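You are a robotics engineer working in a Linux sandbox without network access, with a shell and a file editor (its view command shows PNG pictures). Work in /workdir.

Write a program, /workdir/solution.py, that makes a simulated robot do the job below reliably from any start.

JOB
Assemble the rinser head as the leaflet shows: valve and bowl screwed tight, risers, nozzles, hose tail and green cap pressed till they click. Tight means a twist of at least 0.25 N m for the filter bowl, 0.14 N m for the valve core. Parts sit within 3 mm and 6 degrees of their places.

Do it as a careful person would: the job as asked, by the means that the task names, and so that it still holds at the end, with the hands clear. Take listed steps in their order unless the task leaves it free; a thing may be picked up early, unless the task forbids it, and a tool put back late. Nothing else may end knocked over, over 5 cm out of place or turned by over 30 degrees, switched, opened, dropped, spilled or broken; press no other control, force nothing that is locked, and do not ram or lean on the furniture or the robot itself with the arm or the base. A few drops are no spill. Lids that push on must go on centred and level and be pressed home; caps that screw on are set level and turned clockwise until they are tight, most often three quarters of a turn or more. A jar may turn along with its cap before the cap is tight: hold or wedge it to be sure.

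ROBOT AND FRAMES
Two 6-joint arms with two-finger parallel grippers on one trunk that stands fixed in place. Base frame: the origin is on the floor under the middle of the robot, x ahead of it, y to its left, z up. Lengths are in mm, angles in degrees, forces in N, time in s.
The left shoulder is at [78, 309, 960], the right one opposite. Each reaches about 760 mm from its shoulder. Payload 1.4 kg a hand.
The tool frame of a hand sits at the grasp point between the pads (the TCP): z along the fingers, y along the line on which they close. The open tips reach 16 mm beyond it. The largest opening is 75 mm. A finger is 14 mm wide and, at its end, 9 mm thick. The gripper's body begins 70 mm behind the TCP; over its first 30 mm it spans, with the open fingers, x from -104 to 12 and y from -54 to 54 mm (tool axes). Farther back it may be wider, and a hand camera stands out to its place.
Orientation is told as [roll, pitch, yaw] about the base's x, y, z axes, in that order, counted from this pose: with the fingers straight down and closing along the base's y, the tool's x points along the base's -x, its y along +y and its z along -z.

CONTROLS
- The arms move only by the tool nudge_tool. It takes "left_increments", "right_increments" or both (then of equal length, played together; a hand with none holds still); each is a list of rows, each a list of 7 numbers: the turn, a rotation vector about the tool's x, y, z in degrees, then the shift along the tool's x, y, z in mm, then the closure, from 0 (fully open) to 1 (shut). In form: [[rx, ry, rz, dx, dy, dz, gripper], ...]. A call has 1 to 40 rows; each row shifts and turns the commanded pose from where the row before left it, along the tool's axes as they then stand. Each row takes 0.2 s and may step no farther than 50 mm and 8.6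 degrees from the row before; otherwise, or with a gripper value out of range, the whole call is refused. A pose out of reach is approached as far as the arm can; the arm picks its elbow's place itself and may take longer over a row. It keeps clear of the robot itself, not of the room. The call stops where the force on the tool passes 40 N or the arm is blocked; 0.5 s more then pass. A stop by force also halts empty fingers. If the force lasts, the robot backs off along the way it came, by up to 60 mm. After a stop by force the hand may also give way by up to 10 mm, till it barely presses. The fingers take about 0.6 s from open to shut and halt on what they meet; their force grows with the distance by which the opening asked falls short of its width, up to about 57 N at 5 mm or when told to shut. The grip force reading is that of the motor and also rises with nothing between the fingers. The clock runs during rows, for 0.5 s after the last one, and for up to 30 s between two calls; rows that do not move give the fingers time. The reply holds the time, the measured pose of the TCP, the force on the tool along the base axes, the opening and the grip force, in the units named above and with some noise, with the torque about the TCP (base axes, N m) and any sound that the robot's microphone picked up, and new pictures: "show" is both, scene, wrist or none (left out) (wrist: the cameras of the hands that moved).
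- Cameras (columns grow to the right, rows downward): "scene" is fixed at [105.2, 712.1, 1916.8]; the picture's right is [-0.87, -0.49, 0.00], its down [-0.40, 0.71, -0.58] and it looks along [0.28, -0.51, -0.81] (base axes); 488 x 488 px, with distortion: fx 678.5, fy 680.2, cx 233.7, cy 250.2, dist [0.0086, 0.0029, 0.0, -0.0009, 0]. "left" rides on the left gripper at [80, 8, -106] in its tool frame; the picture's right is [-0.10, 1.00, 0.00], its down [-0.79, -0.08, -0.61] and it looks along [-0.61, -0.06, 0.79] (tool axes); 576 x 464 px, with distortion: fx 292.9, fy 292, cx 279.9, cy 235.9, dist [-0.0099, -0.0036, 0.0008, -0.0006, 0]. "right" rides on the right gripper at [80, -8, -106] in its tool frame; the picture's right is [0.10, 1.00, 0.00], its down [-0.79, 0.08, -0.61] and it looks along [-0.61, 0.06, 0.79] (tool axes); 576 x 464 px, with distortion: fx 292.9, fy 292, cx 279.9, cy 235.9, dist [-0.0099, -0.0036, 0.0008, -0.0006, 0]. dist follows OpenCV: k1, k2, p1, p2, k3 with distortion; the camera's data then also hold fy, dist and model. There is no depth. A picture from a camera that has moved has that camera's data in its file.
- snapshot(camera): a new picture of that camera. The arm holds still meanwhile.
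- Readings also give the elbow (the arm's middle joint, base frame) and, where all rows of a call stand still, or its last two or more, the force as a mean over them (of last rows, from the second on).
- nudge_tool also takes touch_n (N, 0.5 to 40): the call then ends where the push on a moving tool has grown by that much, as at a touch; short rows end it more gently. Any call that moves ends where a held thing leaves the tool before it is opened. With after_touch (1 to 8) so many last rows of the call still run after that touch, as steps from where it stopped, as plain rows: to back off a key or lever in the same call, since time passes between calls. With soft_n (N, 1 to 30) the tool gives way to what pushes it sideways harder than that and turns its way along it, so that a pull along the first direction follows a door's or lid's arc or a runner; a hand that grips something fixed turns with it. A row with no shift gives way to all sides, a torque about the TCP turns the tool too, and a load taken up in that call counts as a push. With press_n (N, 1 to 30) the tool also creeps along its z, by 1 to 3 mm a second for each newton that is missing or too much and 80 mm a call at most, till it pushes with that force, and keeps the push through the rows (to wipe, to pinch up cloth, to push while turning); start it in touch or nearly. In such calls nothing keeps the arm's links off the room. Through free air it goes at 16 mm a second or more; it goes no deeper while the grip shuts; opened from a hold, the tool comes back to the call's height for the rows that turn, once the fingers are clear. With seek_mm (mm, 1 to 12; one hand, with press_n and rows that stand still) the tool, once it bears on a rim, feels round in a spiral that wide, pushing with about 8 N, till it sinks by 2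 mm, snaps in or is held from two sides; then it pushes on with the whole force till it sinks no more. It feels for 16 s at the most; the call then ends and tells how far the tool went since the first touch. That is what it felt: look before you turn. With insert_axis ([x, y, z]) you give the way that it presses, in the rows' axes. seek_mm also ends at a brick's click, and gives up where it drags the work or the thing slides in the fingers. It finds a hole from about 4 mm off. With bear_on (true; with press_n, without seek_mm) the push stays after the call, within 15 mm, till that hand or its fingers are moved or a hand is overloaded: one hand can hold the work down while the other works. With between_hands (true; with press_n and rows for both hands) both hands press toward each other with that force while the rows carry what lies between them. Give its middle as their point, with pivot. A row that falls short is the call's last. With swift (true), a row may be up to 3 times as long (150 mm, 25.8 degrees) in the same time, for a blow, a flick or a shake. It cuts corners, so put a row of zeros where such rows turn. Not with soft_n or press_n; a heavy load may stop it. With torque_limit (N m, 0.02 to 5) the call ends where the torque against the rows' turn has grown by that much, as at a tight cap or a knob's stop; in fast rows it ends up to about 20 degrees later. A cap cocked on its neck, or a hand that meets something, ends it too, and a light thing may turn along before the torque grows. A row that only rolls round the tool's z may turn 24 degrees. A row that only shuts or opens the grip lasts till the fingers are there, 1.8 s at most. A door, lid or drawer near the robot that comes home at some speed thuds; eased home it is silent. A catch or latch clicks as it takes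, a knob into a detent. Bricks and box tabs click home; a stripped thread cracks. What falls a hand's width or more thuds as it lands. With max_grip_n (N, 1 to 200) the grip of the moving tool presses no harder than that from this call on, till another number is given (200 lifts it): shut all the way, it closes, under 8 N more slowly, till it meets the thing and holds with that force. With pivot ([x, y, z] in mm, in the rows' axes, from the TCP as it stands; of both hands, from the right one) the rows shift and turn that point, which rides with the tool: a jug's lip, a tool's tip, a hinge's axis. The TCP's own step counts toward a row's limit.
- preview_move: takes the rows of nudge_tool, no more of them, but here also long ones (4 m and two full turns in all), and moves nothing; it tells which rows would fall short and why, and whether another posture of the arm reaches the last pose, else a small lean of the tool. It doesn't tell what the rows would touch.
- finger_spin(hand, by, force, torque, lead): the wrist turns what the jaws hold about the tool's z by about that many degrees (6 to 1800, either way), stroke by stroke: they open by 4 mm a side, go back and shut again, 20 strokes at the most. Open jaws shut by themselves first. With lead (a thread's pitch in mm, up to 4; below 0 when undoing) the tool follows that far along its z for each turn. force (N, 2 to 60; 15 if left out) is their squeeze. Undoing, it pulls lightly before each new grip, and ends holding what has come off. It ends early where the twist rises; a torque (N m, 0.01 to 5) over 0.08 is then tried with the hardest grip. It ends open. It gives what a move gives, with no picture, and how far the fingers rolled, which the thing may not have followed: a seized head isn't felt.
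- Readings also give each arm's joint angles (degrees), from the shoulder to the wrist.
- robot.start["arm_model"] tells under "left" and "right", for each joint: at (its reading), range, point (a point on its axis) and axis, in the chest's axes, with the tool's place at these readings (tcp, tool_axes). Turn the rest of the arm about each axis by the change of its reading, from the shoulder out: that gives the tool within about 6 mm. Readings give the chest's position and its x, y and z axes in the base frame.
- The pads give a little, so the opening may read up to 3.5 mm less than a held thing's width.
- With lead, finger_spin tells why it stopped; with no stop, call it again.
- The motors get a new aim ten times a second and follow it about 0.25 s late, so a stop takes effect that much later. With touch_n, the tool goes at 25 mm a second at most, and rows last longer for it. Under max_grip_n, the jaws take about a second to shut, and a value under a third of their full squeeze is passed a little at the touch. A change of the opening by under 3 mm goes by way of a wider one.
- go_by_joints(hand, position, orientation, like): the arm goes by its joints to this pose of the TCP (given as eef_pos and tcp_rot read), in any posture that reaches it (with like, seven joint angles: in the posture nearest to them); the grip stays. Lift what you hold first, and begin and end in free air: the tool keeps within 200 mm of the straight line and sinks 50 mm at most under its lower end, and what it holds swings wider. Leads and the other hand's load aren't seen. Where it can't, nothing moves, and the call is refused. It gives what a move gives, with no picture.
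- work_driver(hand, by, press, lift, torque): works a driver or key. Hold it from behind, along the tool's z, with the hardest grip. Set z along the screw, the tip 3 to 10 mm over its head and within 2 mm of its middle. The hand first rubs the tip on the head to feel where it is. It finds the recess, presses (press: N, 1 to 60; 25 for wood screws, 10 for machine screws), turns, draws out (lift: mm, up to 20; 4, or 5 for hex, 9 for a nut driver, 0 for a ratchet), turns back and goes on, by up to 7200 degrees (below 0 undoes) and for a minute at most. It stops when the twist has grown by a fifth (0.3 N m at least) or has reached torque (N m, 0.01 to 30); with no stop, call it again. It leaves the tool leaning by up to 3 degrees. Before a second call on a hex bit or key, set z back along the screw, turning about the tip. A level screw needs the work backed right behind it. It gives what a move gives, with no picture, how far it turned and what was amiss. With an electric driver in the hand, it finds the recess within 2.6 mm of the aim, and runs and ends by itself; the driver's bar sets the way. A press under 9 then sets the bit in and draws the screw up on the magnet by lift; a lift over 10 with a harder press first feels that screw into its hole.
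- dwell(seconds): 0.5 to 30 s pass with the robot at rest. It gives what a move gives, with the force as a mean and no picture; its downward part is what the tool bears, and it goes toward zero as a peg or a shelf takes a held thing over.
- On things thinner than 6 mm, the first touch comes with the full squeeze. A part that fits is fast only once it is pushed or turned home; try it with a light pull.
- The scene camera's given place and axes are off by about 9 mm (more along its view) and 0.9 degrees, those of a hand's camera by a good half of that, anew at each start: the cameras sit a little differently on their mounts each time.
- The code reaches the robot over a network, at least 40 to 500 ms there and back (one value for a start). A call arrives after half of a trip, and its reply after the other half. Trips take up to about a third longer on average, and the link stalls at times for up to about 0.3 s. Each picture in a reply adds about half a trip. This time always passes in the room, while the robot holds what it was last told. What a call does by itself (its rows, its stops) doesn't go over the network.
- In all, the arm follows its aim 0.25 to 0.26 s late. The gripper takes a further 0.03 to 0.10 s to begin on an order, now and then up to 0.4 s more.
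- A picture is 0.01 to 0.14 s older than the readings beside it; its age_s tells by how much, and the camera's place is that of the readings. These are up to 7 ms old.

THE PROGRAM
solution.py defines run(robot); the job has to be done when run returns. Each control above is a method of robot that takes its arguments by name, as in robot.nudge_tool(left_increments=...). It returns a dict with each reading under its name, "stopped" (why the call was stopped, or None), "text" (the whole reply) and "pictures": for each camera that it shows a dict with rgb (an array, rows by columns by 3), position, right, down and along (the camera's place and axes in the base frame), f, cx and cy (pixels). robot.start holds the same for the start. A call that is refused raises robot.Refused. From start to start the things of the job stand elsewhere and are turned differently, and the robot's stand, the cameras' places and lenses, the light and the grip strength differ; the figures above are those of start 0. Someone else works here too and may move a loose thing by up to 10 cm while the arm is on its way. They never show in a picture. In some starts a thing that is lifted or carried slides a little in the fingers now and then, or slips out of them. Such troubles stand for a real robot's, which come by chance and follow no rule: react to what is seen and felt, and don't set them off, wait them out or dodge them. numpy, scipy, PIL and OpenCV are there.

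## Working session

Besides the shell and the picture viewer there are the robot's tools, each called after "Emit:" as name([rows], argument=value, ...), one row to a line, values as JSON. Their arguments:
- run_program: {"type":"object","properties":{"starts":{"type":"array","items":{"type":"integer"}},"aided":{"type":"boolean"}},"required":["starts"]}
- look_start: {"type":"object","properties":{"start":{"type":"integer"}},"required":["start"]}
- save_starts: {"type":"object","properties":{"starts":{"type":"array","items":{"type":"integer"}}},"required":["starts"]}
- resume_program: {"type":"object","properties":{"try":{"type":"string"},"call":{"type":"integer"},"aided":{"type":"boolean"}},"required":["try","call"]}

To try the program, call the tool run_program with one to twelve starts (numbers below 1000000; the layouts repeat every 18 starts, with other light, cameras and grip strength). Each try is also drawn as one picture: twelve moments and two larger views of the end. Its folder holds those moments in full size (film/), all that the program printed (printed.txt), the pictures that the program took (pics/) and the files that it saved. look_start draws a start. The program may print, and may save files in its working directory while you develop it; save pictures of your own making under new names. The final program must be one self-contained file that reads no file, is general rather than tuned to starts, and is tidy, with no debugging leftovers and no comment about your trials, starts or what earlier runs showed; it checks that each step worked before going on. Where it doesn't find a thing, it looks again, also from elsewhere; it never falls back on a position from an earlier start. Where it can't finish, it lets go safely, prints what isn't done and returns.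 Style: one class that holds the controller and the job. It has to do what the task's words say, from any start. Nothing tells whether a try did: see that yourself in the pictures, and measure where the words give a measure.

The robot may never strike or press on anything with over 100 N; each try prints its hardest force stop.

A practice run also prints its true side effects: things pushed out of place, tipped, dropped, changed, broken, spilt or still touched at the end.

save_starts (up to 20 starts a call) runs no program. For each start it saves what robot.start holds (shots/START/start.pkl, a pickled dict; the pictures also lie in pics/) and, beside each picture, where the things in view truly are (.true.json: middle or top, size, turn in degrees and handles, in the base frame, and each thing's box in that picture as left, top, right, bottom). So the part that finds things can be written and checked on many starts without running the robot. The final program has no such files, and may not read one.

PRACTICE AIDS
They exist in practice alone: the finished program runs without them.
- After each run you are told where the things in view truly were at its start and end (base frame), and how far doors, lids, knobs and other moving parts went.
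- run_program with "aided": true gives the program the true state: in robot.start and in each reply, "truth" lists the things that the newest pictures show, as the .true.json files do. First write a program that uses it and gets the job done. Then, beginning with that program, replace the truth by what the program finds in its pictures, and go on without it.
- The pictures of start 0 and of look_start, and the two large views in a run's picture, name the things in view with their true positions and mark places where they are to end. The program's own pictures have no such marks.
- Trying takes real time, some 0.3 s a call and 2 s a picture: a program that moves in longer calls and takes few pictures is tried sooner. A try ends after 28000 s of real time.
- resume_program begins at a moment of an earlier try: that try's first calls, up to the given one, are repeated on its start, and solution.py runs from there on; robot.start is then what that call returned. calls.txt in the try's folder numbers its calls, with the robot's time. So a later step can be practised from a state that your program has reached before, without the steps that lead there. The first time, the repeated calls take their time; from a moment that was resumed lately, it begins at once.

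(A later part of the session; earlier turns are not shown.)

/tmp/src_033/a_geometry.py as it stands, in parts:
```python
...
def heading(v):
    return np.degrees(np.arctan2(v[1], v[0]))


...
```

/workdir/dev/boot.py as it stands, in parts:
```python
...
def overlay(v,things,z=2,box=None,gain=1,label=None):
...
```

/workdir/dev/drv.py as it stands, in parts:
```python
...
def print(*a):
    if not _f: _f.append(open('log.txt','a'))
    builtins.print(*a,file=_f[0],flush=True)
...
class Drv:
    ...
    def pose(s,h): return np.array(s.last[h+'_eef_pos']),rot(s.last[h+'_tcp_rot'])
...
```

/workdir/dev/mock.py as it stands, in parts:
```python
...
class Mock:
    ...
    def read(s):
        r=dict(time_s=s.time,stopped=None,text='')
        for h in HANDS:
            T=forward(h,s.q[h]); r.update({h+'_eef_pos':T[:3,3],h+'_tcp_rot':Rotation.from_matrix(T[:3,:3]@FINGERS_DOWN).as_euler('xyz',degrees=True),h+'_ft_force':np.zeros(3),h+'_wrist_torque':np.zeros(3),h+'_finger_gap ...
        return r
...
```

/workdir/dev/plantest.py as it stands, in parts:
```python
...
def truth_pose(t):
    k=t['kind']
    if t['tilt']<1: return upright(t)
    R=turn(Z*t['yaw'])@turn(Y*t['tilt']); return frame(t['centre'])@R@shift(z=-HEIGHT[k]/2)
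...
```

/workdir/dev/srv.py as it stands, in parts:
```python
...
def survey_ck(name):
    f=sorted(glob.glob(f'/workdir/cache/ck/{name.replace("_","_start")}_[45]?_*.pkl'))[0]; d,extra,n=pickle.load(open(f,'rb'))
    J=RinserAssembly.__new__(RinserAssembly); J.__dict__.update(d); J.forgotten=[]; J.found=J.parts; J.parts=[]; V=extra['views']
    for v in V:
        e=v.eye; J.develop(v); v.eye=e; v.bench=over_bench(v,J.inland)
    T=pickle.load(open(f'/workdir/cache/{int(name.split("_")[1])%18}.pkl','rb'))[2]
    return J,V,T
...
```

Emit:
run_program(starts=[30,31,32,33,34,35,37,41,43,44,45,46], aided=true)

```text
start 30: the program ran to its end; ended at 2128 s after 1258 calls; force stops 0; side effects: none; picture: runs/033_start30/film.png
truly, at the start (base frame, mm): rinser manifold middle [546.0, -124.0, 760.0], turned -180.0 degrees; bowl seal middle [477.0, 195.0, 759.0], turned -89.0 degrees; filter cartridge middle [480.0, 17.0, 770.0], turned -70.0 degrees; spray bar middle [631.0, 72.0, 753.0], turned -83.0 degrees; filter bowl middle [556.0, 182.0, 781.0], turned -174.0 degrees; hose tail middle [534.0, 397.0, 750.0], turned -6.0 degrees; valve core middle [448.0, 322.0, 769.0], turned -25.0 degrees; valve cap middle [463.0, 133.0, 759.0], turned 62.0 degrees; riser pipe middle [540.0, 9.0, 770.0], turned -175.0 degrees; riser pipe middle [508.0, 398.0, 770.0], turned 169.0 degrees; spray nozzle middle [525.0, 127.0, 762.0], turned -113.0 degrees; spray nozzle middle [364.0, 51.0, 753.0], turned 92.0 degrees; spray nozzle middle [505.0, 277.0, 762.0], turned 39.0 degrees; spray nozzle middle [458.0, 244.0, 760.0], turned 161.0 degrees; rinser parts board middle [477.0, 195.0, 753.0], turned -89.0 degrees
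truly, at the end (base frame, mm): rinser manifold middle [544.0, -124.0, 760.0], turned 180.0 degrees; bowl seal middle [477.0, -89.0, 766.0], turned -176.0 degrees; filter cartridge middle [476.0, -89.0, 794.0], turned 118.0 degrees; spray bar middle [544.0, -170.0, 813.0], turned 179.0 degrees; filter bowl middle [476.0, -89.0, 800.0], turned 133.0 degrees; hose tail middle [634.0, -89.0, 776.0], turned 42.0 degrees; valve core middle [566.0, -89.0, 776.0], turned 104.0 degrees; valve cap middle [566.0, -89.0, 798.0], turned 21.0 degrees; riser pipe middle [604.0, -170.0, 782.0], turned 165.0 degrees; riser pipe middle [484.0, -170.0, 782.0], turned 59.0 degrees; spray nozzle middle [469.0, -169.0, 831.0], turned -157.0 degrees; spray nozzle middle [619.0, -171.0, 831.0], turned 49.0 degrees; spray nozzle middle [569.0, -170.0, 831.0], turned 66.0 degrees; spray nozzle middle [519.0, -170.0, 831.0], turned 131.0 degrees; rinser parts board middle [477.0, 195.0, 753.0], turned -89.0 degrees
At 855 s the cartridge does not show where it was.
At 1972 s the right hand met something.
At 2080 s nothing bears the push.

start 31: the program ran to its end; ended at 1898 s after 1137 calls; force stops 0; side effects: none; picture: runs/033_start31/film.png
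truly, at the start (base frame, mm): rinser manifold middle [474.0, -157.0, 760.0], turned -11.0 degrees; bowl seal middle [490.0, 190.0, 759.0], turned -90.0 degrees; filter cartridge middle [643.0, -63.0, 770.0], turned 131.0 degrees; spray bar middle [560.0, 232.0, 762.0], turned -90.0 degrees; filter bowl middle [643.0, 200.0, 772.0], turned -130.0 degrees; hose tail middle [480.0, 396.0, 763.0], turned -7.0 degrees; valve core middle [613.0, 78.0, 760.0], turned 152.0 degrees; valve cap middle [430.0, -12.0, 750.0], turned -77.0 degrees; riser pipe middle [599.0, 1.0, 770.0], turned -22.0 degrees; riser pipe middle [495.0, -7.0, 770.0], turned 119.0 degrees; spray nozzle middle [535.0, 109.0, 762.0], turned 90.0 degrees; spray nozzle middle [473.0, 303.0, 762.0], turned -72.0 degrees; spray nozzle middle [554.0, 367.0, 753.0], turned -127.0 degrees; spray nozzle middle [610.0, 301.0, 753.0], turned -16.0 degrees; rinser parts board middle [490.0, 190.0, 753.0], turned -90.0 degrees
truly, at the end (base frame, mm): rinser manifold middle [474.0, -157.0, 760.0], turned -11.0 degrees; bowl seal middle [535.0, -205.0, 766.0], turned -77.0 degrees; filter cartridge middle [534.0, -205.0, 794.0], turned 101.0 degrees; spray bar middle [483.0, -112.0, 813.0], turned -11.0 degrees; filter bowl middle [535.0, -205.0, 800.0], turned 122.0 degrees; hose tail middle [379.0, -175.0, 776.0], turned 3.0 degrees; valve core middle [446.0, -188.0, 776.0], turned 81.0 degrees; valve cap middle [446.0, -188.0, 798.0], turned -119.0 degrees; riser pipe middle [542.0, -124.0, 782.0], turned -102.0 degrees; riser pipe middle [424.0, -101.0, 782.0], turned -62.0 degrees; spray nozzle middle [409.0, -98.0, 831.0], turned 49.0 degrees; spray nozzle middle [556.0, -126.0, 831.0], turned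 -131.0 degrees; spray nozzle middle [507.0, -117.0, 831.0], turned -96.0 degrees; spray nozzle middle [458.0, -107.0, 831.0], turned 5.0 degrees; rinser parts board middle [490.0, 190.0, 753.0], turned -90.0 degrees
At 850 s the right arm was stopped on its way (stopped in row 10 (right hand): the held thing left the tool; the commanded pose is now the measured one).
At 852 s the seal slipped out of the fingers.

start 32: the program ran to its end; ended at 2459 s after 1366 calls; force stops 0; side effects: none; picture: runs/033_start32/film.png
truly, at the start (base frame, mm): rinser manifold middle [554.0, -306.0, 760.0], turned -126.0 degrees; bowl seal middle [490.0, 90.0, 759.0], turned -90.0 degrees; filter cartridge middle [547.0, -117.0, 770.0], turned 32.0 degrees; spray bar middle [507.0, 313.0, 753.0], turned 3.0 degrees; filter bowl middle [409.0, -115.0, 772.0], turned -137.0 degrees; hose tail middle [373.0, 56.0, 763.0], turned -56.0 degrees; valve core middle [562.0, 8.0, 769.0], turned 100.0 degrees; valve cap middle [610.0, 109.0, 750.0], turned 128.0 degrees; riser pipe middle [377.0, 323.0, 770.0], turned 67.0 degrees; riser pipe middle [524.0, 203.0, 779.0], turned 120.0 degrees; spray nozzle middle [444.0, 62.0, 762.0], turned 15.0 degrees; spray nozzle middle [655.0, -44.0, 749.0], turned 92.0 degrees; spray nozzle middle [448.0, 187.0, 762.0], turned -130.0 degrees; spray nozzle middle [605.0, 165.0, 753.0], turned 126.0 degrees; rinser parts board middle [490.0, 90.0, 753.0], turned -90.0 degrees
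truly, at the end (base frame, mm): rinser manifold middle [553.0, -306.0, 760.0], turned -126.0 degrees; bowl seal middle [485.0, -341.0, 766.0], turned -162.0 degrees; filter cartridge middle [485.0, -341.0, 794.0], turned -61.0 degrees; spray bar middle [591.0, -333.0, 813.0], turned -126.0 degrees; filter bowl middle [485.0, -341.0, 800.0], turned -127.0 degrees; hose tail middle [578.0, -213.0, 776.0], turned -44.0 degrees; valve core middle [538.0, -268.0, 776.0], turned 0.0 degrees; valve cap middle [538.0, -268.0, 798.0], turned -164.0 degrees; riser pipe middle [555.0, -382.0, 782.0], turned 85.0 degrees; riser pipe middle [626.0, -285.0, 782.0], turned 9.0 degrees; spray nozzle middle [635.0, -273.0, 831.0], turned 155.0 degrees; spray nozzle middle [576.0, -353.0, 831.0], turned -23.0 degrees; spray nozzle middle [547.0, -394.0, 831.0], turned -78.0 degrees; spray nozzle middle [605.0, -313.0, 831.0], turned 65.0 degrees
At 1180 s nothing bears the push.
At 1256 s nothing bears the push.

start 33: the program ran to its end; ended at 2914 s after 1516 calls; force stops 0; side effects: none; picture: runs/033_start33/film.png
truly, at the start (base frame, mm): rinser manifold middle [478.0, -149.0, 760.0], turned 85.0 degrees; bowl seal middle [465.0, 213.0, 759.0], turned -92.0 degrees; filter cartridge middle [570.0, 348.0, 779.0], turned -73.0 degrees; spray bar middle [638.0, 1.0, 753.0], turned -85.0 degrees; filter bowl middle [505.0, 19.0, 764.0], turned -7.0 degrees; hose tail middle [541.0, 252.0, 772.0], turned 129.0 degrees; valve core middle [542.0, 189.0, 769.0], turned 113.0 degrees; valve cap middle [427.0, 78.0, 759.0], turned -115.0 degrees; riser pipe middle [515.0, 294.0, 779.0], turned -81.0 degrees; riser pipe middle [624.0, 219.0, 770.0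], turned -97.0 degrees; spray nozzle middle [448.0, 292.0, 762.0], turned -35.0 degrees; spray nozzle middle [613.0, 237.0, 751.0], turned -157.0 degrees; spray nozzle middle [343.0, 371.0, 749.0], turned -89.0 degrees; spray nozzle middle [445.0, 183.0, 760.0], turned 122.0 degrees; rinser parts board middle [467.0, 212.0, 753.0], turned -96.0 degrees
truly, at the end (base frame, mm): rinser manifold middle [478.0, -148.0, 760.0], turned 85.0 degrees; bowl seal middle [518.0, -83.0, 766.0], turned 88.0 degrees; filter cartridge middle [518.0, -84.0, 794.0], turned -122.0 degrees; spray bar middle [432.0, -144.0, 813.0], turned -95.0 degrees; filter bowl middle [519.0, -84.0, 800.0], turned -22.0 degrees; hose tail middle [453.0, 19.0, 763.0], turned -140.0 degrees; valve core middle [511.0, -173.0, 776.0], turned 121.0 degrees; valve cap middle [511.0, -173.0, 798.0], turned -125.0 degrees; riser pipe middle [427.0, -204.0, 782.0], turned 159.0 degrees; riser pipe middle [437.0, -85.0, 782.0], turned -116.0 degrees; spray nozzle middle [425.0, -219.0, 831.0], turned 115.0 degrees; spray nozzle middle [434.0, -119.0, 831.0], turned -94.0 degrees; spray nozzle middle [430.0, -169.0, 831.0], turned -175.0 degrees; spray nozzle middle [439.0, -69.0, 831.0], turned -20.0 degrees; rinser parts board middle [469.0, 216.0, 753.0], turned -96.0 degrees; leaflet middle [846.0, 157.0, 873.0], turned -96.0 degrees
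At 306 s the right hand's fingers met something.
At 331 s the left hand met something.
At 903 s the fingers missed the bowl.
At 934 s the fingers missed the bowl.
At 1010 s the right hand met something.
At 1056 s the left hand's fingers met something.
At 1109 s the left hand's fingers met something.
At 1820 s the bowl does not show where it was.

start 34: the program ran to its end; ended at 1368 s after 688 calls; force stops 0; side effects: none; picture: runs/033_start34/film.png
truly, at the start (base frame, mm): rinser manifold middle [516.0, -320.0, 760.0], turned -94.0 degrees; bowl seal middle [513.0, 56.0, 759.0], turned -94.0 degrees; filter cartridge middle [524.0, -134.0, 770.0], turned 49.0 degrees; spray bar middle [585.0, 93.0, 762.0], turned -94.0 degrees; filter bowl middle [683.0, 124.0, 772.0], turned 87.0 degrees; hose tail middle [530.0, 183.0, 772.0], turned 115.0 degrees; valve core middle [621.0, -134.0, 760.0], turned -12.0 degrees; valve cap middle [671.0, 28.0, 750.0], turned -65.0 degrees; riser pipe middle [435.0, 281.0, 770.0], turned 134.0 degrees; riser pipe middle [504.0, 293.0, 770.0], turned 127.0 degrees; spray nozzle middle [572.0, -75.0, 762.0], turned 92.0 degrees; spray nozzle middle [481.0, -53.0, 762.0], turned 134.0 degrees; spray nozzle middle [491.0, 253.0, 753.0], turned 132.0 degrees; spray nozzle middle [645.0, -214.0, 753.0], turned -92.0 degrees; rinser parts board middle [513.0, 56.0, 753.0], turned -94.0 degrees
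truly, at the end (base frame, mm): rinser manifold middle [516.0, -320.0, 760.0], turned -94.0 degrees; bowl seal middle [516.0, 59.0, 759.0], turned -94.0 degrees; filter cartridge middle [524.0, -134.0, 770.0], turned 49.0 degrees; spray bar middle [595.0, 4.0, 762.0], turned 2.0 degrees; filter bowl middle [683.0, 124.0, 772.0], turned 87.0 degrees; hose tail middle [499.0, 124.0, 759.0], turned 30.0 degrees; valve core middle [621.0, -134.0, 760.0], turned -12.0 degrees; valve cap middle [704.0, -20.0, 750.0], turned -91.0 degrees; riser pipe middle [558.0, -383.0, 782.0], turned 78.0 degrees; riser pipe middle [566.0, -263.0, 782.0], turned -171.0 degrees; spray nozzle middle [572.0, -76.0, 762.0], turned 92.0 degrees; spray nozzle middle [477.0, -52.0, 762.0], turned 132.0 degrees; spray nozzle middle [491.0, 253.0, 753.0], turned 132.0 degrees; spray nozzle middle [645.0, -214.0, 753.0], turned -92.0 degrees
At 100 s no grasp reaches the riser.
At 124 s the fingers missed the riser.
At 886 s the left hand met something.
At 940 s the left hand met something.
At 953 s the left hand met something.

start 35: the program ran to its end; ended at 2154 s after 1199 calls; force stops 0; side effects: none; picture: runs/033_start35/film.png
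truly, at the start (base frame, mm): rinser manifold middle [523.0, -156.0, 760.0], turned -150.0 degrees; bowl seal middle [490.0, 190.0, 759.0], turned -90.0 degrees; filter cartridge middle [448.0, 394.0, 754.0], turned 177.0 degrees; spray bar middle [549.0, 279.0, 762.0], turned -87.0 degrees; filter bowl middle [632.0, 273.0, 772.0], turned 65.0 degrees; hose tail middle [374.0, 157.0, 763.0], turned -171.0 degrees; valve core middle [557.0, 100.0, 769.0], turned -125.0 degrees; valve cap middle [528.0, 11.0, 750.0], turned 56.0 degrees; riser pipe middle [445.0, 108.0, 779.0], turned 95.0 degrees; riser pipe middle [623.0, 23.0, 770.0], turned -87.0 degrees; spray nozzle middle [484.0, 408.0, 753.0], turned 2.0 degrees; spray nozzle middle [371.0, 81.0, 753.0], turned 25.0 degrees; spray nozzle middle [457.0, 239.0, 762.0], turned -86.0 degrees; spray nozzle middle [409.0, 28.0, 753.0], turned -74.0 degrees; rinser parts board middle [490.0, 190.0, 753.0], turned -90.0 degrees
truly, at the end (base frame, mm): rinser manifold middle [523.0, -155.0, 760.0], turned -151.0 degrees; bowl seal middle [447.0, -157.0, 766.0], turned -157.0 degrees; filter cartridge middle [447.0, -158.0, 794.0], turned 23.0 degrees; spray bar middle [545.0, -195.0, 813.0], turned 29.0 degrees; filter bowl middle [447.0, -157.0, 800.0], turned 15.0 degrees; hose tail middle [585.0, -80.0, 776.0], turned 179.0 degrees; valve core middle [525.0, -113.0, 776.0], turned 115.0 degrees; valve cap middle [525.0, -113.0, 798.0], turned -35.0 degrees; riser pipe middle [598.0, -166.0, 782.0], turned 35.0 degrees; riser pipe middle [493.0, -224.0, 782.0], turned -163.0 degrees; spray nozzle middle [523.0, -207.0, 831.0], turned 42.0 degrees; spray nozzle middle [479.0, -231.0, 831.0], turned 35.0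 degrees; spray nozzle middle [567.0, -183.0, 831.0], turned -66.0 degrees; spray nozzle middle [610.0, -158.0, 831.0], turned -3.0 degrees; rinser parts board middle [490.0, 190.0, 753.0], turned -90.0 degrees
At 475 s nothing bears the push.
At 487 s the right hand met something.
At 496 s the right hand met something.
At 514 s the right hand met something.
At 522 s the right hand met something.
At 542 s the right hand met something.
At 2124 s nothing bears the push.

start 37: the program ran to its end; ended at 2204 s after 1168 calls; force stops 0; side effects: none; picture: runs/033_start37/film.png
truly, at the start (base frame, mm): rinser manifold middle [510.0, -194.0, 760.0], turned 88.0 degrees; bowl seal middle [490.0, 240.0, 759.0], turned -90.0 degrees; filter cartridge middle [592.0, 138.0, 779.0], turned 121.0 degrees; spray bar middle [547.0, 400.0, 761.0], turned -75.0 degrees; filter bowl middle [551.0, 14.0, 772.0], turned 75.0 degrees; hose tail middle [381.0, -108.0, 763.0], turned 23.0 degrees; valve core middle [624.0, 46.0, 760.0], turned 124.0 degrees; valve cap middle [451.0, 69.0, 750.0], turned 125.0 degrees; riser pipe middle [450.0, 336.0, 779.0], turned 5.0 degrees; riser pipe middle [629.0, 217.0, 770.0], turned -128.0 degrees; spray nozzle middle [482.0, 405.0, 753.0], turned -110.0 degrees; spray nozzle middle [642.0, 99.0, 753.0], turned -89.0 degrees; spray nozzle middle [486.0, 196.0, 762.0], turned -46.0 degrees; spray nozzle middle [361.0, 199.0, 749.0], turned 81.0 degrees; rinser parts board middle [490.0, 240.0, 753.0], turned -90.0 degrees
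truly, at the end (base frame, mm): rinser manifold middle [511.0, -194.0, 760.0], turned 88.0 degrees; bowl seal middle [548.0, -127.0, 766.0], turned 103.0 degrees; filter cartridge middle [548.0, -127.0, 794.0], turned -101.0 degrees; spray bar middle [464.0, -192.0, 813.0], turned 88.0 degrees; filter bowl middle [548.0, -127.0, 800.0], turned -136.0 degrees; valve core middle [545.0, -217.0, 776.0], turned 175.0 degrees; valve cap middle [545.0, -217.0, 798.0], turned 106.0 degrees; riser pipe middle [462.0, -252.0, 782.0], turned 165.0 degrees; riser pipe middle [467.0, -132.0, 782.0], turned 171.0 degrees; spray nozzle middle [467.0, -117.0, 831.0], turned -20.0 degrees; spray nozzle middle [465.0, -167.0, 831.0], turned -8.0 degrees; spray nozzle middle [463.0, -217.0, 831.0], turned -105.0 degrees; rinser parts board middle [490.0, 240.0, 753.0], turned -90.0 degrees

start 41: the program ran to its end; ended at 2934 s after 1612 calls; force stops 0; side effects: rn bar is still touched; picture: runs/033_start41/film.png
truly, at the start (base frame, mm): rinser manifold middle [530.0, -190.0, 760.0], turned -13.0 degrees; bowl seal middle [490.0, 140.0, 759.0], turned -90.0 degrees; filter cartridge middle [500.0, 384.0, 770.0], turned -148.0 degrees; spray bar middle [560.0, 182.0, 762.0], turned -90.0 degrees; filter bowl middle [622.0, 7.0, 776.0], turned 66.0 degrees; hose tail middle [613.0, -60.0, 763.0], turned -126.0 degrees; valve core middle [453.0, 195.0, 769.0], turned 167.0 degrees; valve cap middle [399.0, 313.0, 750.0], turned -177.0 degrees; riser pipe middle [649.0, 154.0, 770.0], turned -44.0 degrees; riser pipe middle [526.0, -40.0, 770.0], turned 142.0 degrees; spray nozzle middle [580.0, 308.0, 753.0], turned -6.0 degrees; spray nozzle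 middle [455.0, 316.0, 749.0], turned 0.0 degrees; spray nozzle middle [458.0, -6.0, 762.0], turned -51.0 degrees; spray nozzle middle [518.0, 320.0, 753.0], turned -170.0 degrees; rinser parts board middle [490.0, 140.0, 753.0], turned -90.0 degrees
truly, at the end (base frame, mm): rinser manifold middle [530.0, -190.0, 760.0], turned -13.0 degrees; bowl seal middle [490.0, 140.0, 759.0], turned -90.0 degrees; filter cartridge middle [500.0, 384.0, 770.0], turned -148.0 degrees; spray bar middle [590.0, -158.0, 831.0], turned -13.0 degrees; filter bowl middle [620.0, -7.0, 772.0], turned 77.0 degrees; hose tail middle [613.0, -60.0, 763.0], turned -126.0 degrees; valve core middle [453.0, 195.0, 769.0], turned 167.0 degrees; valve cap middle [399.0, 313.0, 750.0], turned -177.0 degrees; riser pipe middle [599.0, -159.0, 782.0], turned 34.0 degrees; riser pipe middle [482.0, -131.0, 782.0], turned -166.0 degrees; spray nozzle middle [580.0, 308.0, 753.0], turned -6.0 degrees; spray nozzle middle [455.0, 316.0, 749.0], turned 0.0 degrees; spray nozzle middle [458.0, -6.0, 762.0], turned -51.0 degrees; spray nozzle middle [518.0, 320.0, 753.0], turned -170.0 degrees; rinser parts board middle [490.0, 140.0, 753.0], turned -90.0 degrees; leaflet middle [840.0, 121.0, 873.0], turned -78.0 degrees
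At 680 s the bar does not find its way in.
At 1026 s the bar does not find its way in.
At 1398 s the bar does not find its way in.
At 1732 s the bar does not find its way in.
At 2110 s the bar does not find its way in.
At 2497 s the bar does not find its way in.
At 2934 s the bar does not find its way in.

start 43: the program ran to its end; ended at 2075 s after 1128 calls; force stops 0; side effects: none; picture: runs/033_start43/film.png
truly, at the start (base frame, mm): rinser manifold middle [549.0, -292.0, 760.0], turned -95.0 degrees; bowl seal middle [464.0, 51.0, 759.0], turned -89.0 degrees; filter cartridge middle [644.0, -63.0, 770.0], turned 145.0 degrees; spray bar middle [557.0, 171.0, 762.0], turned 108.0 degrees; filter bowl middle [425.0, -146.0, 764.0], turned -4.0 degrees; hose tail middle [415.0, -254.0, 763.0], turned 11.0 degrees; valve core middle [390.0, -138.0, 760.0], turned -152.0 degrees; valve cap middle [562.0, 9.0, 759.0], turned 35.0 degrees; riser pipe middle [475.0, 231.0, 748.0], turned 0.0 degrees; riser pipe middle [622.0, -137.0, 770.0], turned 151.0 degrees; spray nozzle middle [370.0, 234.0, 753.0], turned 37.0 degrees; spray nozzle middle [552.0, -57.0, 762.0], turned 82.0 degrees; spray nozzle middle [649.0, -16.0, 753.0], turned -89.0 degrees; spray nozzle middle [462.0, 114.0, 762.0], turned -171.0 degrees; rinser parts board middle [464.0, 51.0, 753.0], turned -89.0 degrees
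truly, at the end (base frame, mm): rinser manifold middle [549.0, -292.0, 760.0], turned -95.0 degrees; bowl seal middle [509.0, -356.0, 766.0], turned -131.0 degrees; filter cartridge middle [509.0, -357.0, 794.0], turned 66.0 degrees; spray bar middle [595.0, -296.0, 813.0], turned 85.0 degrees; filter bowl middle [508.0, -357.0, 800.0], turned 14.0 degrees; hose tail middle [522.0, -200.0, 776.0], turned 51.0 degrees; valve core middle [516.0, -267.0, 776.0], turned 98.0 degrees; valve cap middle [516.0, -267.0, 798.0], turned -16.0 degrees; riser pipe middle [590.0, -356.0, 782.0], turned 55.0 degrees; riser pipe middle [600.0, -236.0, 782.0], turned -119.0 degrees; spray nozzle middle [597.0, -272.0, 831.0], turned -173.0 degrees; spray nozzle middle [601.0, -222.0, 831.0], turned 91.0 degrees; spray nozzle middle [592.0, -321.0, 831.0], turned -59.0 degrees; spray nozzle middle [588.0, -371.0, 831.0], turned 129.0 degrees
At 986 s the seal sits awry in the fingers.

start 44: the program ran to its end; ended at 2011 s after 1128 calls; force stops 0; side effects: none; picture: runs/033_start44/film.png
truly, at the start (base frame, mm): rinser manifold middle [548.0, -301.0, 760.0], turned -173.0 degrees; bowl seal middle [490.0, 40.0, 759.0], turned -90.0 degrees; filter cartridge middle [371.0, 228.0, 770.0], turned 127.0 degrees; spray bar middle [522.0, 211.0, 753.0], turned 0.0 degrees; filter bowl middle [470.0, -58.0, 781.0], turned -82.0 degrees; hose tail middle [373.0, -242.0, 763.0], turned 150.0 degrees; valve core middle [633.0, -72.0, 760.0], turned 133.0 degrees; valve cap middle [377.0, -183.0, 750.0], turned -161.0 degrees; riser pipe middle [623.0, 152.0, 770.0], turned -29.0 degrees; riser pipe middle [633.0, -21.0, 770.0], turned -54.0 degrees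; spray nozzle middle [523.0, -28.0, 762.0], turned 74.0 degrees; spray nozzle middle [374.0, 6.0, 753.0], turned -51.0 degrees; spray nozzle middle [556.0, 143.0, 762.0], turned -122.0 degrees; spray nozzle middle [486.0, 146.0, 762.0], turned 154.0 degrees; rinser parts board middle [490.0, 40.0, 753.0], turned -90.0 degrees
truly, at the end (base frame, mm): rinser manifold middle [547.0, -301.0, 760.0], turned -173.0 degrees; bowl seal middle [476.0, -275.0, 766.0], turned 124.0 degrees; filter cartridge middle [476.0, -274.0, 794.0], turned 85.0 degrees; spray bar middle [553.0, -347.0, 813.0], turned -173.0 degrees; filter bowl middle [475.0, -275.0, 800.0], turned 168.0 degrees; hose tail middle [632.0, -255.0, 776.0], turned -129.0 degrees; valve core middle [565.0, -264.0, 776.0], turned 52.0 degrees; valve cap middle [565.0, -264.0, 798.0], turned -71.0 degrees; riser pipe middle [493.0, -354.0, 782.0], turned -90.0 degrees; riser pipe middle [612.0, -339.0, 782.0], turned -175.0 degrees; spray nozzle middle [528.0, -350.0, 831.0], turned -35.0 degrees; spray nozzle middle [628.0, -337.0, 832.0], turned -89.0 degrees; spray nozzle middle [578.0, -343.0, 831.0], turned -111.0 degrees; spray nozzle middle [479.0, -356.0, 831.0], turned 164.0 degrees
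At 496 s the nozzle does not show where it was.
At 755 s the nozzle slipped out of the fingers.
At 1119 s the cartridge does not show where it was.

start 45: the program ran to its end; ended at 2161 s after 1241 calls; force stops 0; side effects: none; picture: runs/033_start45/film.png
truly, at the start (base frame, mm): rinser manifold middle [535.0, -195.0, 760.0], turned 119.0 degrees; bowl seal middle [490.0, 240.0, 759.0], turned -90.0 degrees; filter cartridge middle [638.0, 120.0, 770.0], turned 89.0 degrees; spray bar middle [562.0, 271.0, 762.0], turned -91.0 degrees; filter bowl middle [571.0, 95.0, 781.0], turned 28.0 degrees; hose tail middle [593.0, 9.0, 763.0], turned 86.0 degrees; valve core middle [382.0, 70.0, 760.0], turned -42.0 degrees; valve cap middle [466.0, 159.0, 759.0], turned 54.0 degrees; riser pipe middle [355.0, 379.0, 748.0], turned 90.0 degrees; riser pipe middle [651.0, 253.0, 770.0], turned -144.0 degrees; spray nozzle middle [453.0, 261.0, 762.0], turned -22.0 degrees; spray nozzle middle [645.0, 329.0, 753.0], turned 52.0 degrees; spray nozzle middle [490.0, 422.0, 753.0], turned 116.0 degrees; spray nozzle middle [419.0, 409.0, 753.0], turned -82.0 degrees; rinser parts board middle [490.0, 240.0, 753.0], turned -90.0 degrees
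truly, at the end (base frame, mm): rinser manifold middle [534.0, -195.0, 760.0], turned 118.0 degrees; bowl seal middle [532.0, -119.0, 766.0], turned 128.0 degrees; filter cartridge middle [532.0, -119.0, 794.0], turned -83.0 degrees; spray bar middle [494.0, -217.0, 813.0], turned 118.0 degrees; filter bowl middle [533.0, -119.0, 800.0], turned -145.0 degrees; hose tail middle [608.0, -258.0, 777.0], turned 95.0 degrees; valve core middle [576.0, -198.0, 777.0], turned 118.0 degrees; valve cap middle [575.0, -198.0, 798.0], turned 134.0 degrees; riser pipe middle [465.0, -164.0, 782.0], turned -35.0 degrees; riser pipe middle [522.0, -270.0, 783.0], turned 87.0 degrees; spray nozzle middle [529.0, -283.0, 831.0], turned 139.0 degrees; spray nozzle middle [505.0, -239.0, 831.0], turned 159.0 degrees; spray nozzle middle [458.0, -151.0, 831.0], turned 175.0 degrees; spray nozzle middle [482.0, -195.0, 831.0], turned 26.0 degrees; rinser parts board middle [492.0, 236.0, 753.0], turned -91.0 degrees
At 582 s the fingers missed the nozzle.

start 46: the program ran to its end; ended at 2813 s after 1450 calls; force stops 0; side effects: none; picture: runs/033_start46/film.png
truly, at the start (base frame, mm): rinser manifold middle [522.0, -254.0, 760.0], turned 55.0 degrees; bowl seal middle [490.0, 90.0, 759.0], turned -90.0 degrees; filter cartridge middle [468.0, 290.0, 755.0], turned -177.0 degrees; spray bar middle [588.0, 252.0, 761.0], turned -93.0 degrees; filter bowl middle [643.0, -87.0, 764.0], turned 15.0 degrees; hose tail middle [446.0, 175.0, 772.0], turned 57.0 degrees; valve core middle [418.0, -75.0, 760.0], turned 52.0 degrees; valve cap middle [537.0, 249.0, 750.0], turned -90.0 degrees; riser pipe middle [632.0, 240.0, 770.0], turned 158.0 degrees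; riser pipe middle [523.0, 326.0, 770.0], turned 119.0 degrees; spray nozzle middle [494.0, 181.0, 762.0], turned -169.0 degrees; spray nozzle middle [638.0, -28.0, 753.0], turned -106.0 degrees; spray nozzle middle [629.0, 12.0, 753.0], turned -11.0 degrees; spray nozzle middle [615.0, 113.0, 753.0], turned -136.0 degrees; rinser parts board middle [490.0, 90.0, 753.0], turned -90.0 degrees
truly, at the end (base frame, mm): rinser manifold middle [522.0, -254.0, 760.0], turned 54.0 degrees; bowl seal middle [591.0, -219.0, 766.0], turned 30.0 degrees; filter cartridge middle [590.0, -219.0, 794.0], turned 93.0 degrees; spray bar middle [485.0, -227.0, 813.0], turned 54.0 degrees; filter bowl middle [590.0, -219.0, 800.0], turned -34.0 degrees; hose tail middle [498.0, -347.0, 776.0], turned 55.0 degrees; valve core middle [538.0, -292.0, 776.0], turned 142.0 degrees; valve cap middle [538.0, -292.0, 798.0], turned 0.0 degrees; riser pipe middle [520.0, -178.0, 782.0], turned 30.0 degrees; riser pipe middle [450.0, -276.0, 782.0], turned -33.0 degrees; spray nozzle middle [528.0, -167.0, 831.0], turned -135.0 degrees; spray nozzle middle [499.0, -207.0, 831.0], turned -108.0 degrees; spray nozzle middle [441.0, -288.0, 831.0], turned -23.0 degrees; spray nozzle middle [470.0, -247.0, 831.0], turned 141.0 degrees
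At 1859 s the bowl slipped out of the fingers.
```

```bash
cd /workdir; python3 dev/br.py 033 1500
```

```text
30: risR-23+ ~risL risR-8+ ~barL barR-10 POP+ nozR30 POP POP+ ~nozL nozR0+ ~nozL nozR-15 POP POP+ ~nozL ~nozL nozR0+ seaL-23+ carR0 LOST GAP <cartridge does not show where it w> GAP GAP LOOK-car carR8+ ~bowL bowR0+ s*4 TIGHT1096.0 ~corL OTHER ~corL corR-23-+ s*21 TIGHT1284.0 ~capL capR-23+ ~taiL ~taiR OTHER ~taiR taiR-30 <right hand met something> taiR-30+ poke-tai <nothing bears push> poke-tai END clicks 8 left 0 cpu 276 rss 271
31: risR8+ ~risL risR8-+ ~barL barR-10+ nozL8 POP POP+ ~nozL nozR-23 POP+ ~nozL nozR-15+ ~nozL nozR-15 POP POP- POP+ poke-noz ~seaL seaR8 THUD <right arm was*2topped on its way (> <seal slipped out of fingers> LOOK-sea seaR-23+ ~carR carR-15+ ~bowL bowR-15+ s*4 TIGHT1096.0 ~corL corR-15+ s*8 TIGHT1268.0 capR-8+ ~taiL taiR-8--+ END clicks 8 left 0 cpu 214 rss 271
32: ~risL risR-23+ ~risL risR0+ ~barL barR-20-- POP------ POP+ ~nozL nozR30 POP POP STOP+ POP ~nozL nozR-15+ ~nozL nozR15 POP+ ~nozR nozR8 POP POP- POP+ poke-noz POP POP <nothing bears push> poke-noz poke-bar poke-noz <nothing bears push> poke-noz poke-bar poke-noz POP POP poke-bar poke-noz POP POP poke-bar poke-noz ~seaL seaR0+ poke-sea carR0+ bowR0+ s*4 TIGHT1096.0 ~corL corR-8+ s*7 TIGHT1276.0 ~capL capR-8+ taiR-15+ END clicks 8 left 0 cpu 281 rss 271
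33: ~risL risR0+ ~risL OTHER risL-23+ barR0 <right hand's fingers met something> ~barL OTHER ~barL <left hand met something> ~barR OTHER ~barR barR-10+ ~nozL nozR0 POP POP+ ~nozL ~nozR nozR8+ ~nozL ~nozR nozR8+ ~nozL ~bowL <fingers missed bowl> LOOK-bow ~bowL <fingers missed bowl> GAP GAP LOOK-bow ~nozR <right hand met something> POP POP ~nozL <left hand's fingers met something> ~nozL <left hand's fingers met something> ~nozR ~nozL OTHER ~nozL ~nozL OTHER ~nozL OTHER ~nozL nozR8+ ~seaL seaR-15+ ~carL carR-15+ LOOK-bow ~bowR LOST <bowl does not show where it was> LOOK-bow LOOK-bow ~bowL ~bowL bowR-15-+ s*6 TIGHT1100.0 ~corL corR0+ s*5 TIGHT1272.0 capR-15+ ~taiL ABORT t 2913.9 cpu 581 rss 271
34: FOUND6 <no grasp reaches riser> LOOK-ris ~risR <fingers missed riser> LOOK-ris LOOK-ris ~risL OTHER ~risL OTHER ~risL OTHER ~risL risR0 OTHER risR0-----+ LOOK-ris ~risL OTHER ~risL OTHER ~risL OTHER ~risL OTHER ~risL OTHER ~risL OTHER ~risL risR0-----+ ~barL OTHER ~barL OTHER ~barL OTHER ~barL <left hand met something> ~barL OTHER ~barL OTHER ~barL <left hand met something> <left hand met something> ~barL OTHER ~barR OTHER ~barL OTHER barR-30 OTHER ~barL OTHER barR-20 OTHER ~barL OTHER barR-30 OTHER ~barL OTHER barR-30 OTHER ~barL OTHER barR-30 OTHER ~barL OTHER barR-30 OTHER ~barL OTHER ~barR OTHER ~barL OTHER ~barR OTHER ~barL OTHER barR-30 OTHER ~barL OTHER ~barR OTHER ~barL OTHER ~barR OTHER ~barL OTHER ~barR OTHER ~barL OTHER barR-20 OTHER ~barL OTHER <it takes too many moves> END clicks 2 left 11 cpu 291 rss 271
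35: risR-23 OTHER risR-23 OTHER risR15 OTHER risR-23+ ~risL OTHER ~risL risR0+ ~barL barR-10 POP+ nozR15 POP POP- <nothing bears push> <right hand met something> <right hand met something> POP <right hand met something> <right hand met something> <right hand met something> GAP GAP LOOK-bar poke-ris POP poke-ris poke-ris barR-10 POP+ nozR-23 POP POP+ nozR-8+ ~nozL nozR0 POP POP+ ~nozL nozR0 POP POP+ poke-noz ~seaL seaR-15+ ~carL carR0+ ~bowL bowR0+ s*4 TIGHT1096.0 ~corL corR-8+ s*8 TIGHT1268.0 capR-23+ taiR-23- POP+ POP poke-tai <nothing bears push> END clicks 8 left 0 cpu 233 rss 271
37: ~risL risR0+ ~risL risR0+ ~barL barR0+ ~nozL nozR0 POP+ ~nozL nozR0 POP- POP+ ~nozL ~nozR ~nozL nozR0+ ~carL ~nozL nozR-23 POP+ poke-noz ~seaL seaR-23+ carR8+ ~bowL bowR8+ s*6 TIGHT1092.0 ~corL corR0+ s*6 TIGHT1284.0 capR8+ poke-cap taiR-8+ END clicks 8 left 0 cpu 219 rss 271
41: risR8+ ~risL risR15+ ~barL OTHER ~barL barR-10------------ <bar does not find its way in> barR-10------------ <bar does not find its way in> barR-10-------- POP---- <bar does not find its way in> barR-30------------ <bar does not find its way in> barR-30 OTHER barR-30-------- POP---- <bar does not find its way in> ~barL OTHER barR-30 OTHER barR-30 OTHER barR-30------------ <bar does not find its way in> ~barL OTHER ~barL barR-10 POP-- POP--- POP------- <bar does not find its way in> ABORT t 2933.5 cpu 295 rss 271
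43: ~risR risR8--+ ~risL risR8+ ~barL barR0 POP+ nozR-23 POP POP+ nozR-23+ POP ~nozL nozR8 POP+ ~nozR nozR8 POP-- POP- POP+ poke-noz poke-bar seaR8 <seal sits awry in fingers> seaR0+ poke-sea ~carR carR0+ ~bowR bowR-8-+ s*4 TIGHT1100.0 corR0+ s*6 TIGHT1296.0 ~capL capR0+ taiR0--+ END clicks 8 left 0 cpu 214 rss 271
44: ~risR risR-23+ ~risL risR0+ ~barL barR-10 POP POP+ nozR23+ nozR-15 LOST GAP <nozzle does not show where it was> LOOK-noz ~nozL nozR-8 POP+ ~nozL nozR-15 POP+ ~nozR THUD <nozzle slipped out of fingers> LOOK-noz ~nozR ~nozR ~nozR nozR0- POP+ poke-noz seaR8+ ~carL carR0 LOST GAP <cartridge does not show where it w> LOOK-car carR-8+ bowR0+ s*4 TIGHT1100.0 ~corR corR0--+ s*8 TIGHT1268.0 capR0+ taiR-23+ END clicks 8 left 0 cpu 211 rss 290
45: ~risL risR0+ ~risL ~risL risR0+ ~barL barR0 POP POP+ ~nozL nozR0 POP+ ~nozL <fingers missed nozzle> LOOK-noz ~nozL nozR0+ ~nozL nozR0 POP+ ~nozL ~nozL ~nozL nozR0 POP+ poke-noz ~seaL seaR0+ ~carL carR0+ ~bowL bowR0+ s*4 TIGHT1096.0 corR-15+ s*8 TIGHT1264.0 ~capL capR-15+ poke-cap ~taiL taiR-23--+ poke-tai END clicks 8 left 0 cpu 273 rss 271
46: ~risL risR0+ ~risL risR-8+ ~barL barR-10-+ ~nozL nozR0+ ~nozL nozR-8 POP POP- POP- POP- POP- POP- POP- POP-+ ~nozL nozR-8 POP+ ~nozL ~nozL ~nozR ~nozL nozR0+ poke-noz poke-bar poke-noz poke-noz ~seaL seaR8+ ~carL carR8+ ~bowR ~bowL STOP <bowl slipped out of fingers> LOOK-bow bowR15+ s*8 TIGHT1092.0 corR-8+ s*6 TIGHT1276.0 ~capL capR-8+ ~taiL taiR0+ END clicks 8 left 0 cpu 271 rss 271
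```

```bash
cd /workdir; export OMP_NUM_THREADS=1 OPENBLAS_NUM_THREADS=1; head -30 runs/033_start34/log.txt | cut -c1-200; cat > /tmp/t.py <<'EOF'
exec(open('/workdir/dev/srv.py').read().split("if __name__")[0])
J,V,T=survey_ck('033_34')
print({k:(l.pose[:3,3],heading(l.pose[:3,0])) for k,l in J.landmarks.items()}); print(J.error, J.cloth); print({h:m[0] for h,m in J.mount_seen.items()})
th=[(t['kind'],truth_pose(t)) for t in T if t['kind'] in('manifold','board')] if 0 else [(k,l.pose) for k,l in J.landmarks.items()]
ims=[overlay(v,th,.62,None,1.2,i) for i,v in enumerate(V)]; ims+= [ims[0]*0]*2
cv2.imwrite('v/a.png',np.vstack([np.hstack(ims[i:i+4]) for i in range(0,16,4)])[...,::-1])
EOF
python3 /tmp/t.py
```

```text
FOUND 6 [('bar', 5), ('riser', 90)]
CHECKPOINT survey call 49
SETBACK no grasp reaches the riser | advance next_move next_move t 100.1
LOOKFOR riser again [ 664. -461.  748.]
  bearings False [0. 0. 0.]
  ## found riser err [ 156.5 -752.7  -22.2] tilt 90.0/0 yaw 127.0  -0.32
MOVE riser right to [494. -34. 748.] -40 > -20 cost 52 t 106.3
  bearings False [0. 0. 0.]
  ## track riser err [ 153.4 -757.1  -21.5] tilt 90.0/0 yaw 127.0  [-3.  -4.4  0.6] same
  arrive 2 [-0.3 -0.9 1.6]
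SETBACK the fingers missed the riser | advance pick grip t 124.2
LOOKFOR riser again [ 657. -464.  748.]
  bearings True [1.8 0.2 1.3]
  none
INSPECT riser
  bearings True [ 0.9 -1.4  0.9]
  ## FITTED riser err [  62.8 -556.1   12. ] tilt 0.0/0 yaw 127.0  rise None clicks 0
  bearings True [ 1.3 -0.5  2. ]
  ## FITTED riser err [  62.8 -556.1   12. ] tilt 0.0/0 yaw 127.0  rise None clicks 0
  bearings True [ 0.5 -1.2  0.8]
  ## FITTED riser err [  62.8 -556.1   12. ] tilt 0.0/0 yaw 127.0  rise None clicks 0
LOOKFOR riser all
  bearings True [ 1.9 -2.  -0.6]
  bearings True [ 0.9 -1.4 -0.4]
  bearings False [0. 0. 0.]
  bearings True [ 2.5 -1.6  0.4]
  bearings True [ 1.2  5.4 -5.7]
  bearings True [1.4 5.9 0.6]
  bearings False [0. 0. 0.]
  bearings False [0. 0. 0.]
{'manifold': (array([ 516.97, -319.98,  740.  ]), np.float64(-93.76287564872256))}
{'left': array([ 0.  ,  0.  ,  0.  ,  0.  ,  0.  ,  0.  ,  0.  ,  0.  ,  0.  , -1.53,  5.06, -5.26, -0.13,  0.27,  0.27]), 'right': array([-0.4 ,  0.09, -0.11, -0.33, -1.75,  0.09, -1.85, -2.34,  0.74,  1.96, -1.14,  2.71, -0.02,  0.1 , -0.07])} {'left': array([4.61, 4.51, 4.56], dtype=float32), 'right': array([4.55, 4.42, 4.47], dtype=float32)}
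{'left': array([-1.53,  5.06, -5.26, -0.13,  0.27,  0.27]), 'right': array([ 2.01, -0.83,  2.66,  0.15,  0.08, -0.05])}
```

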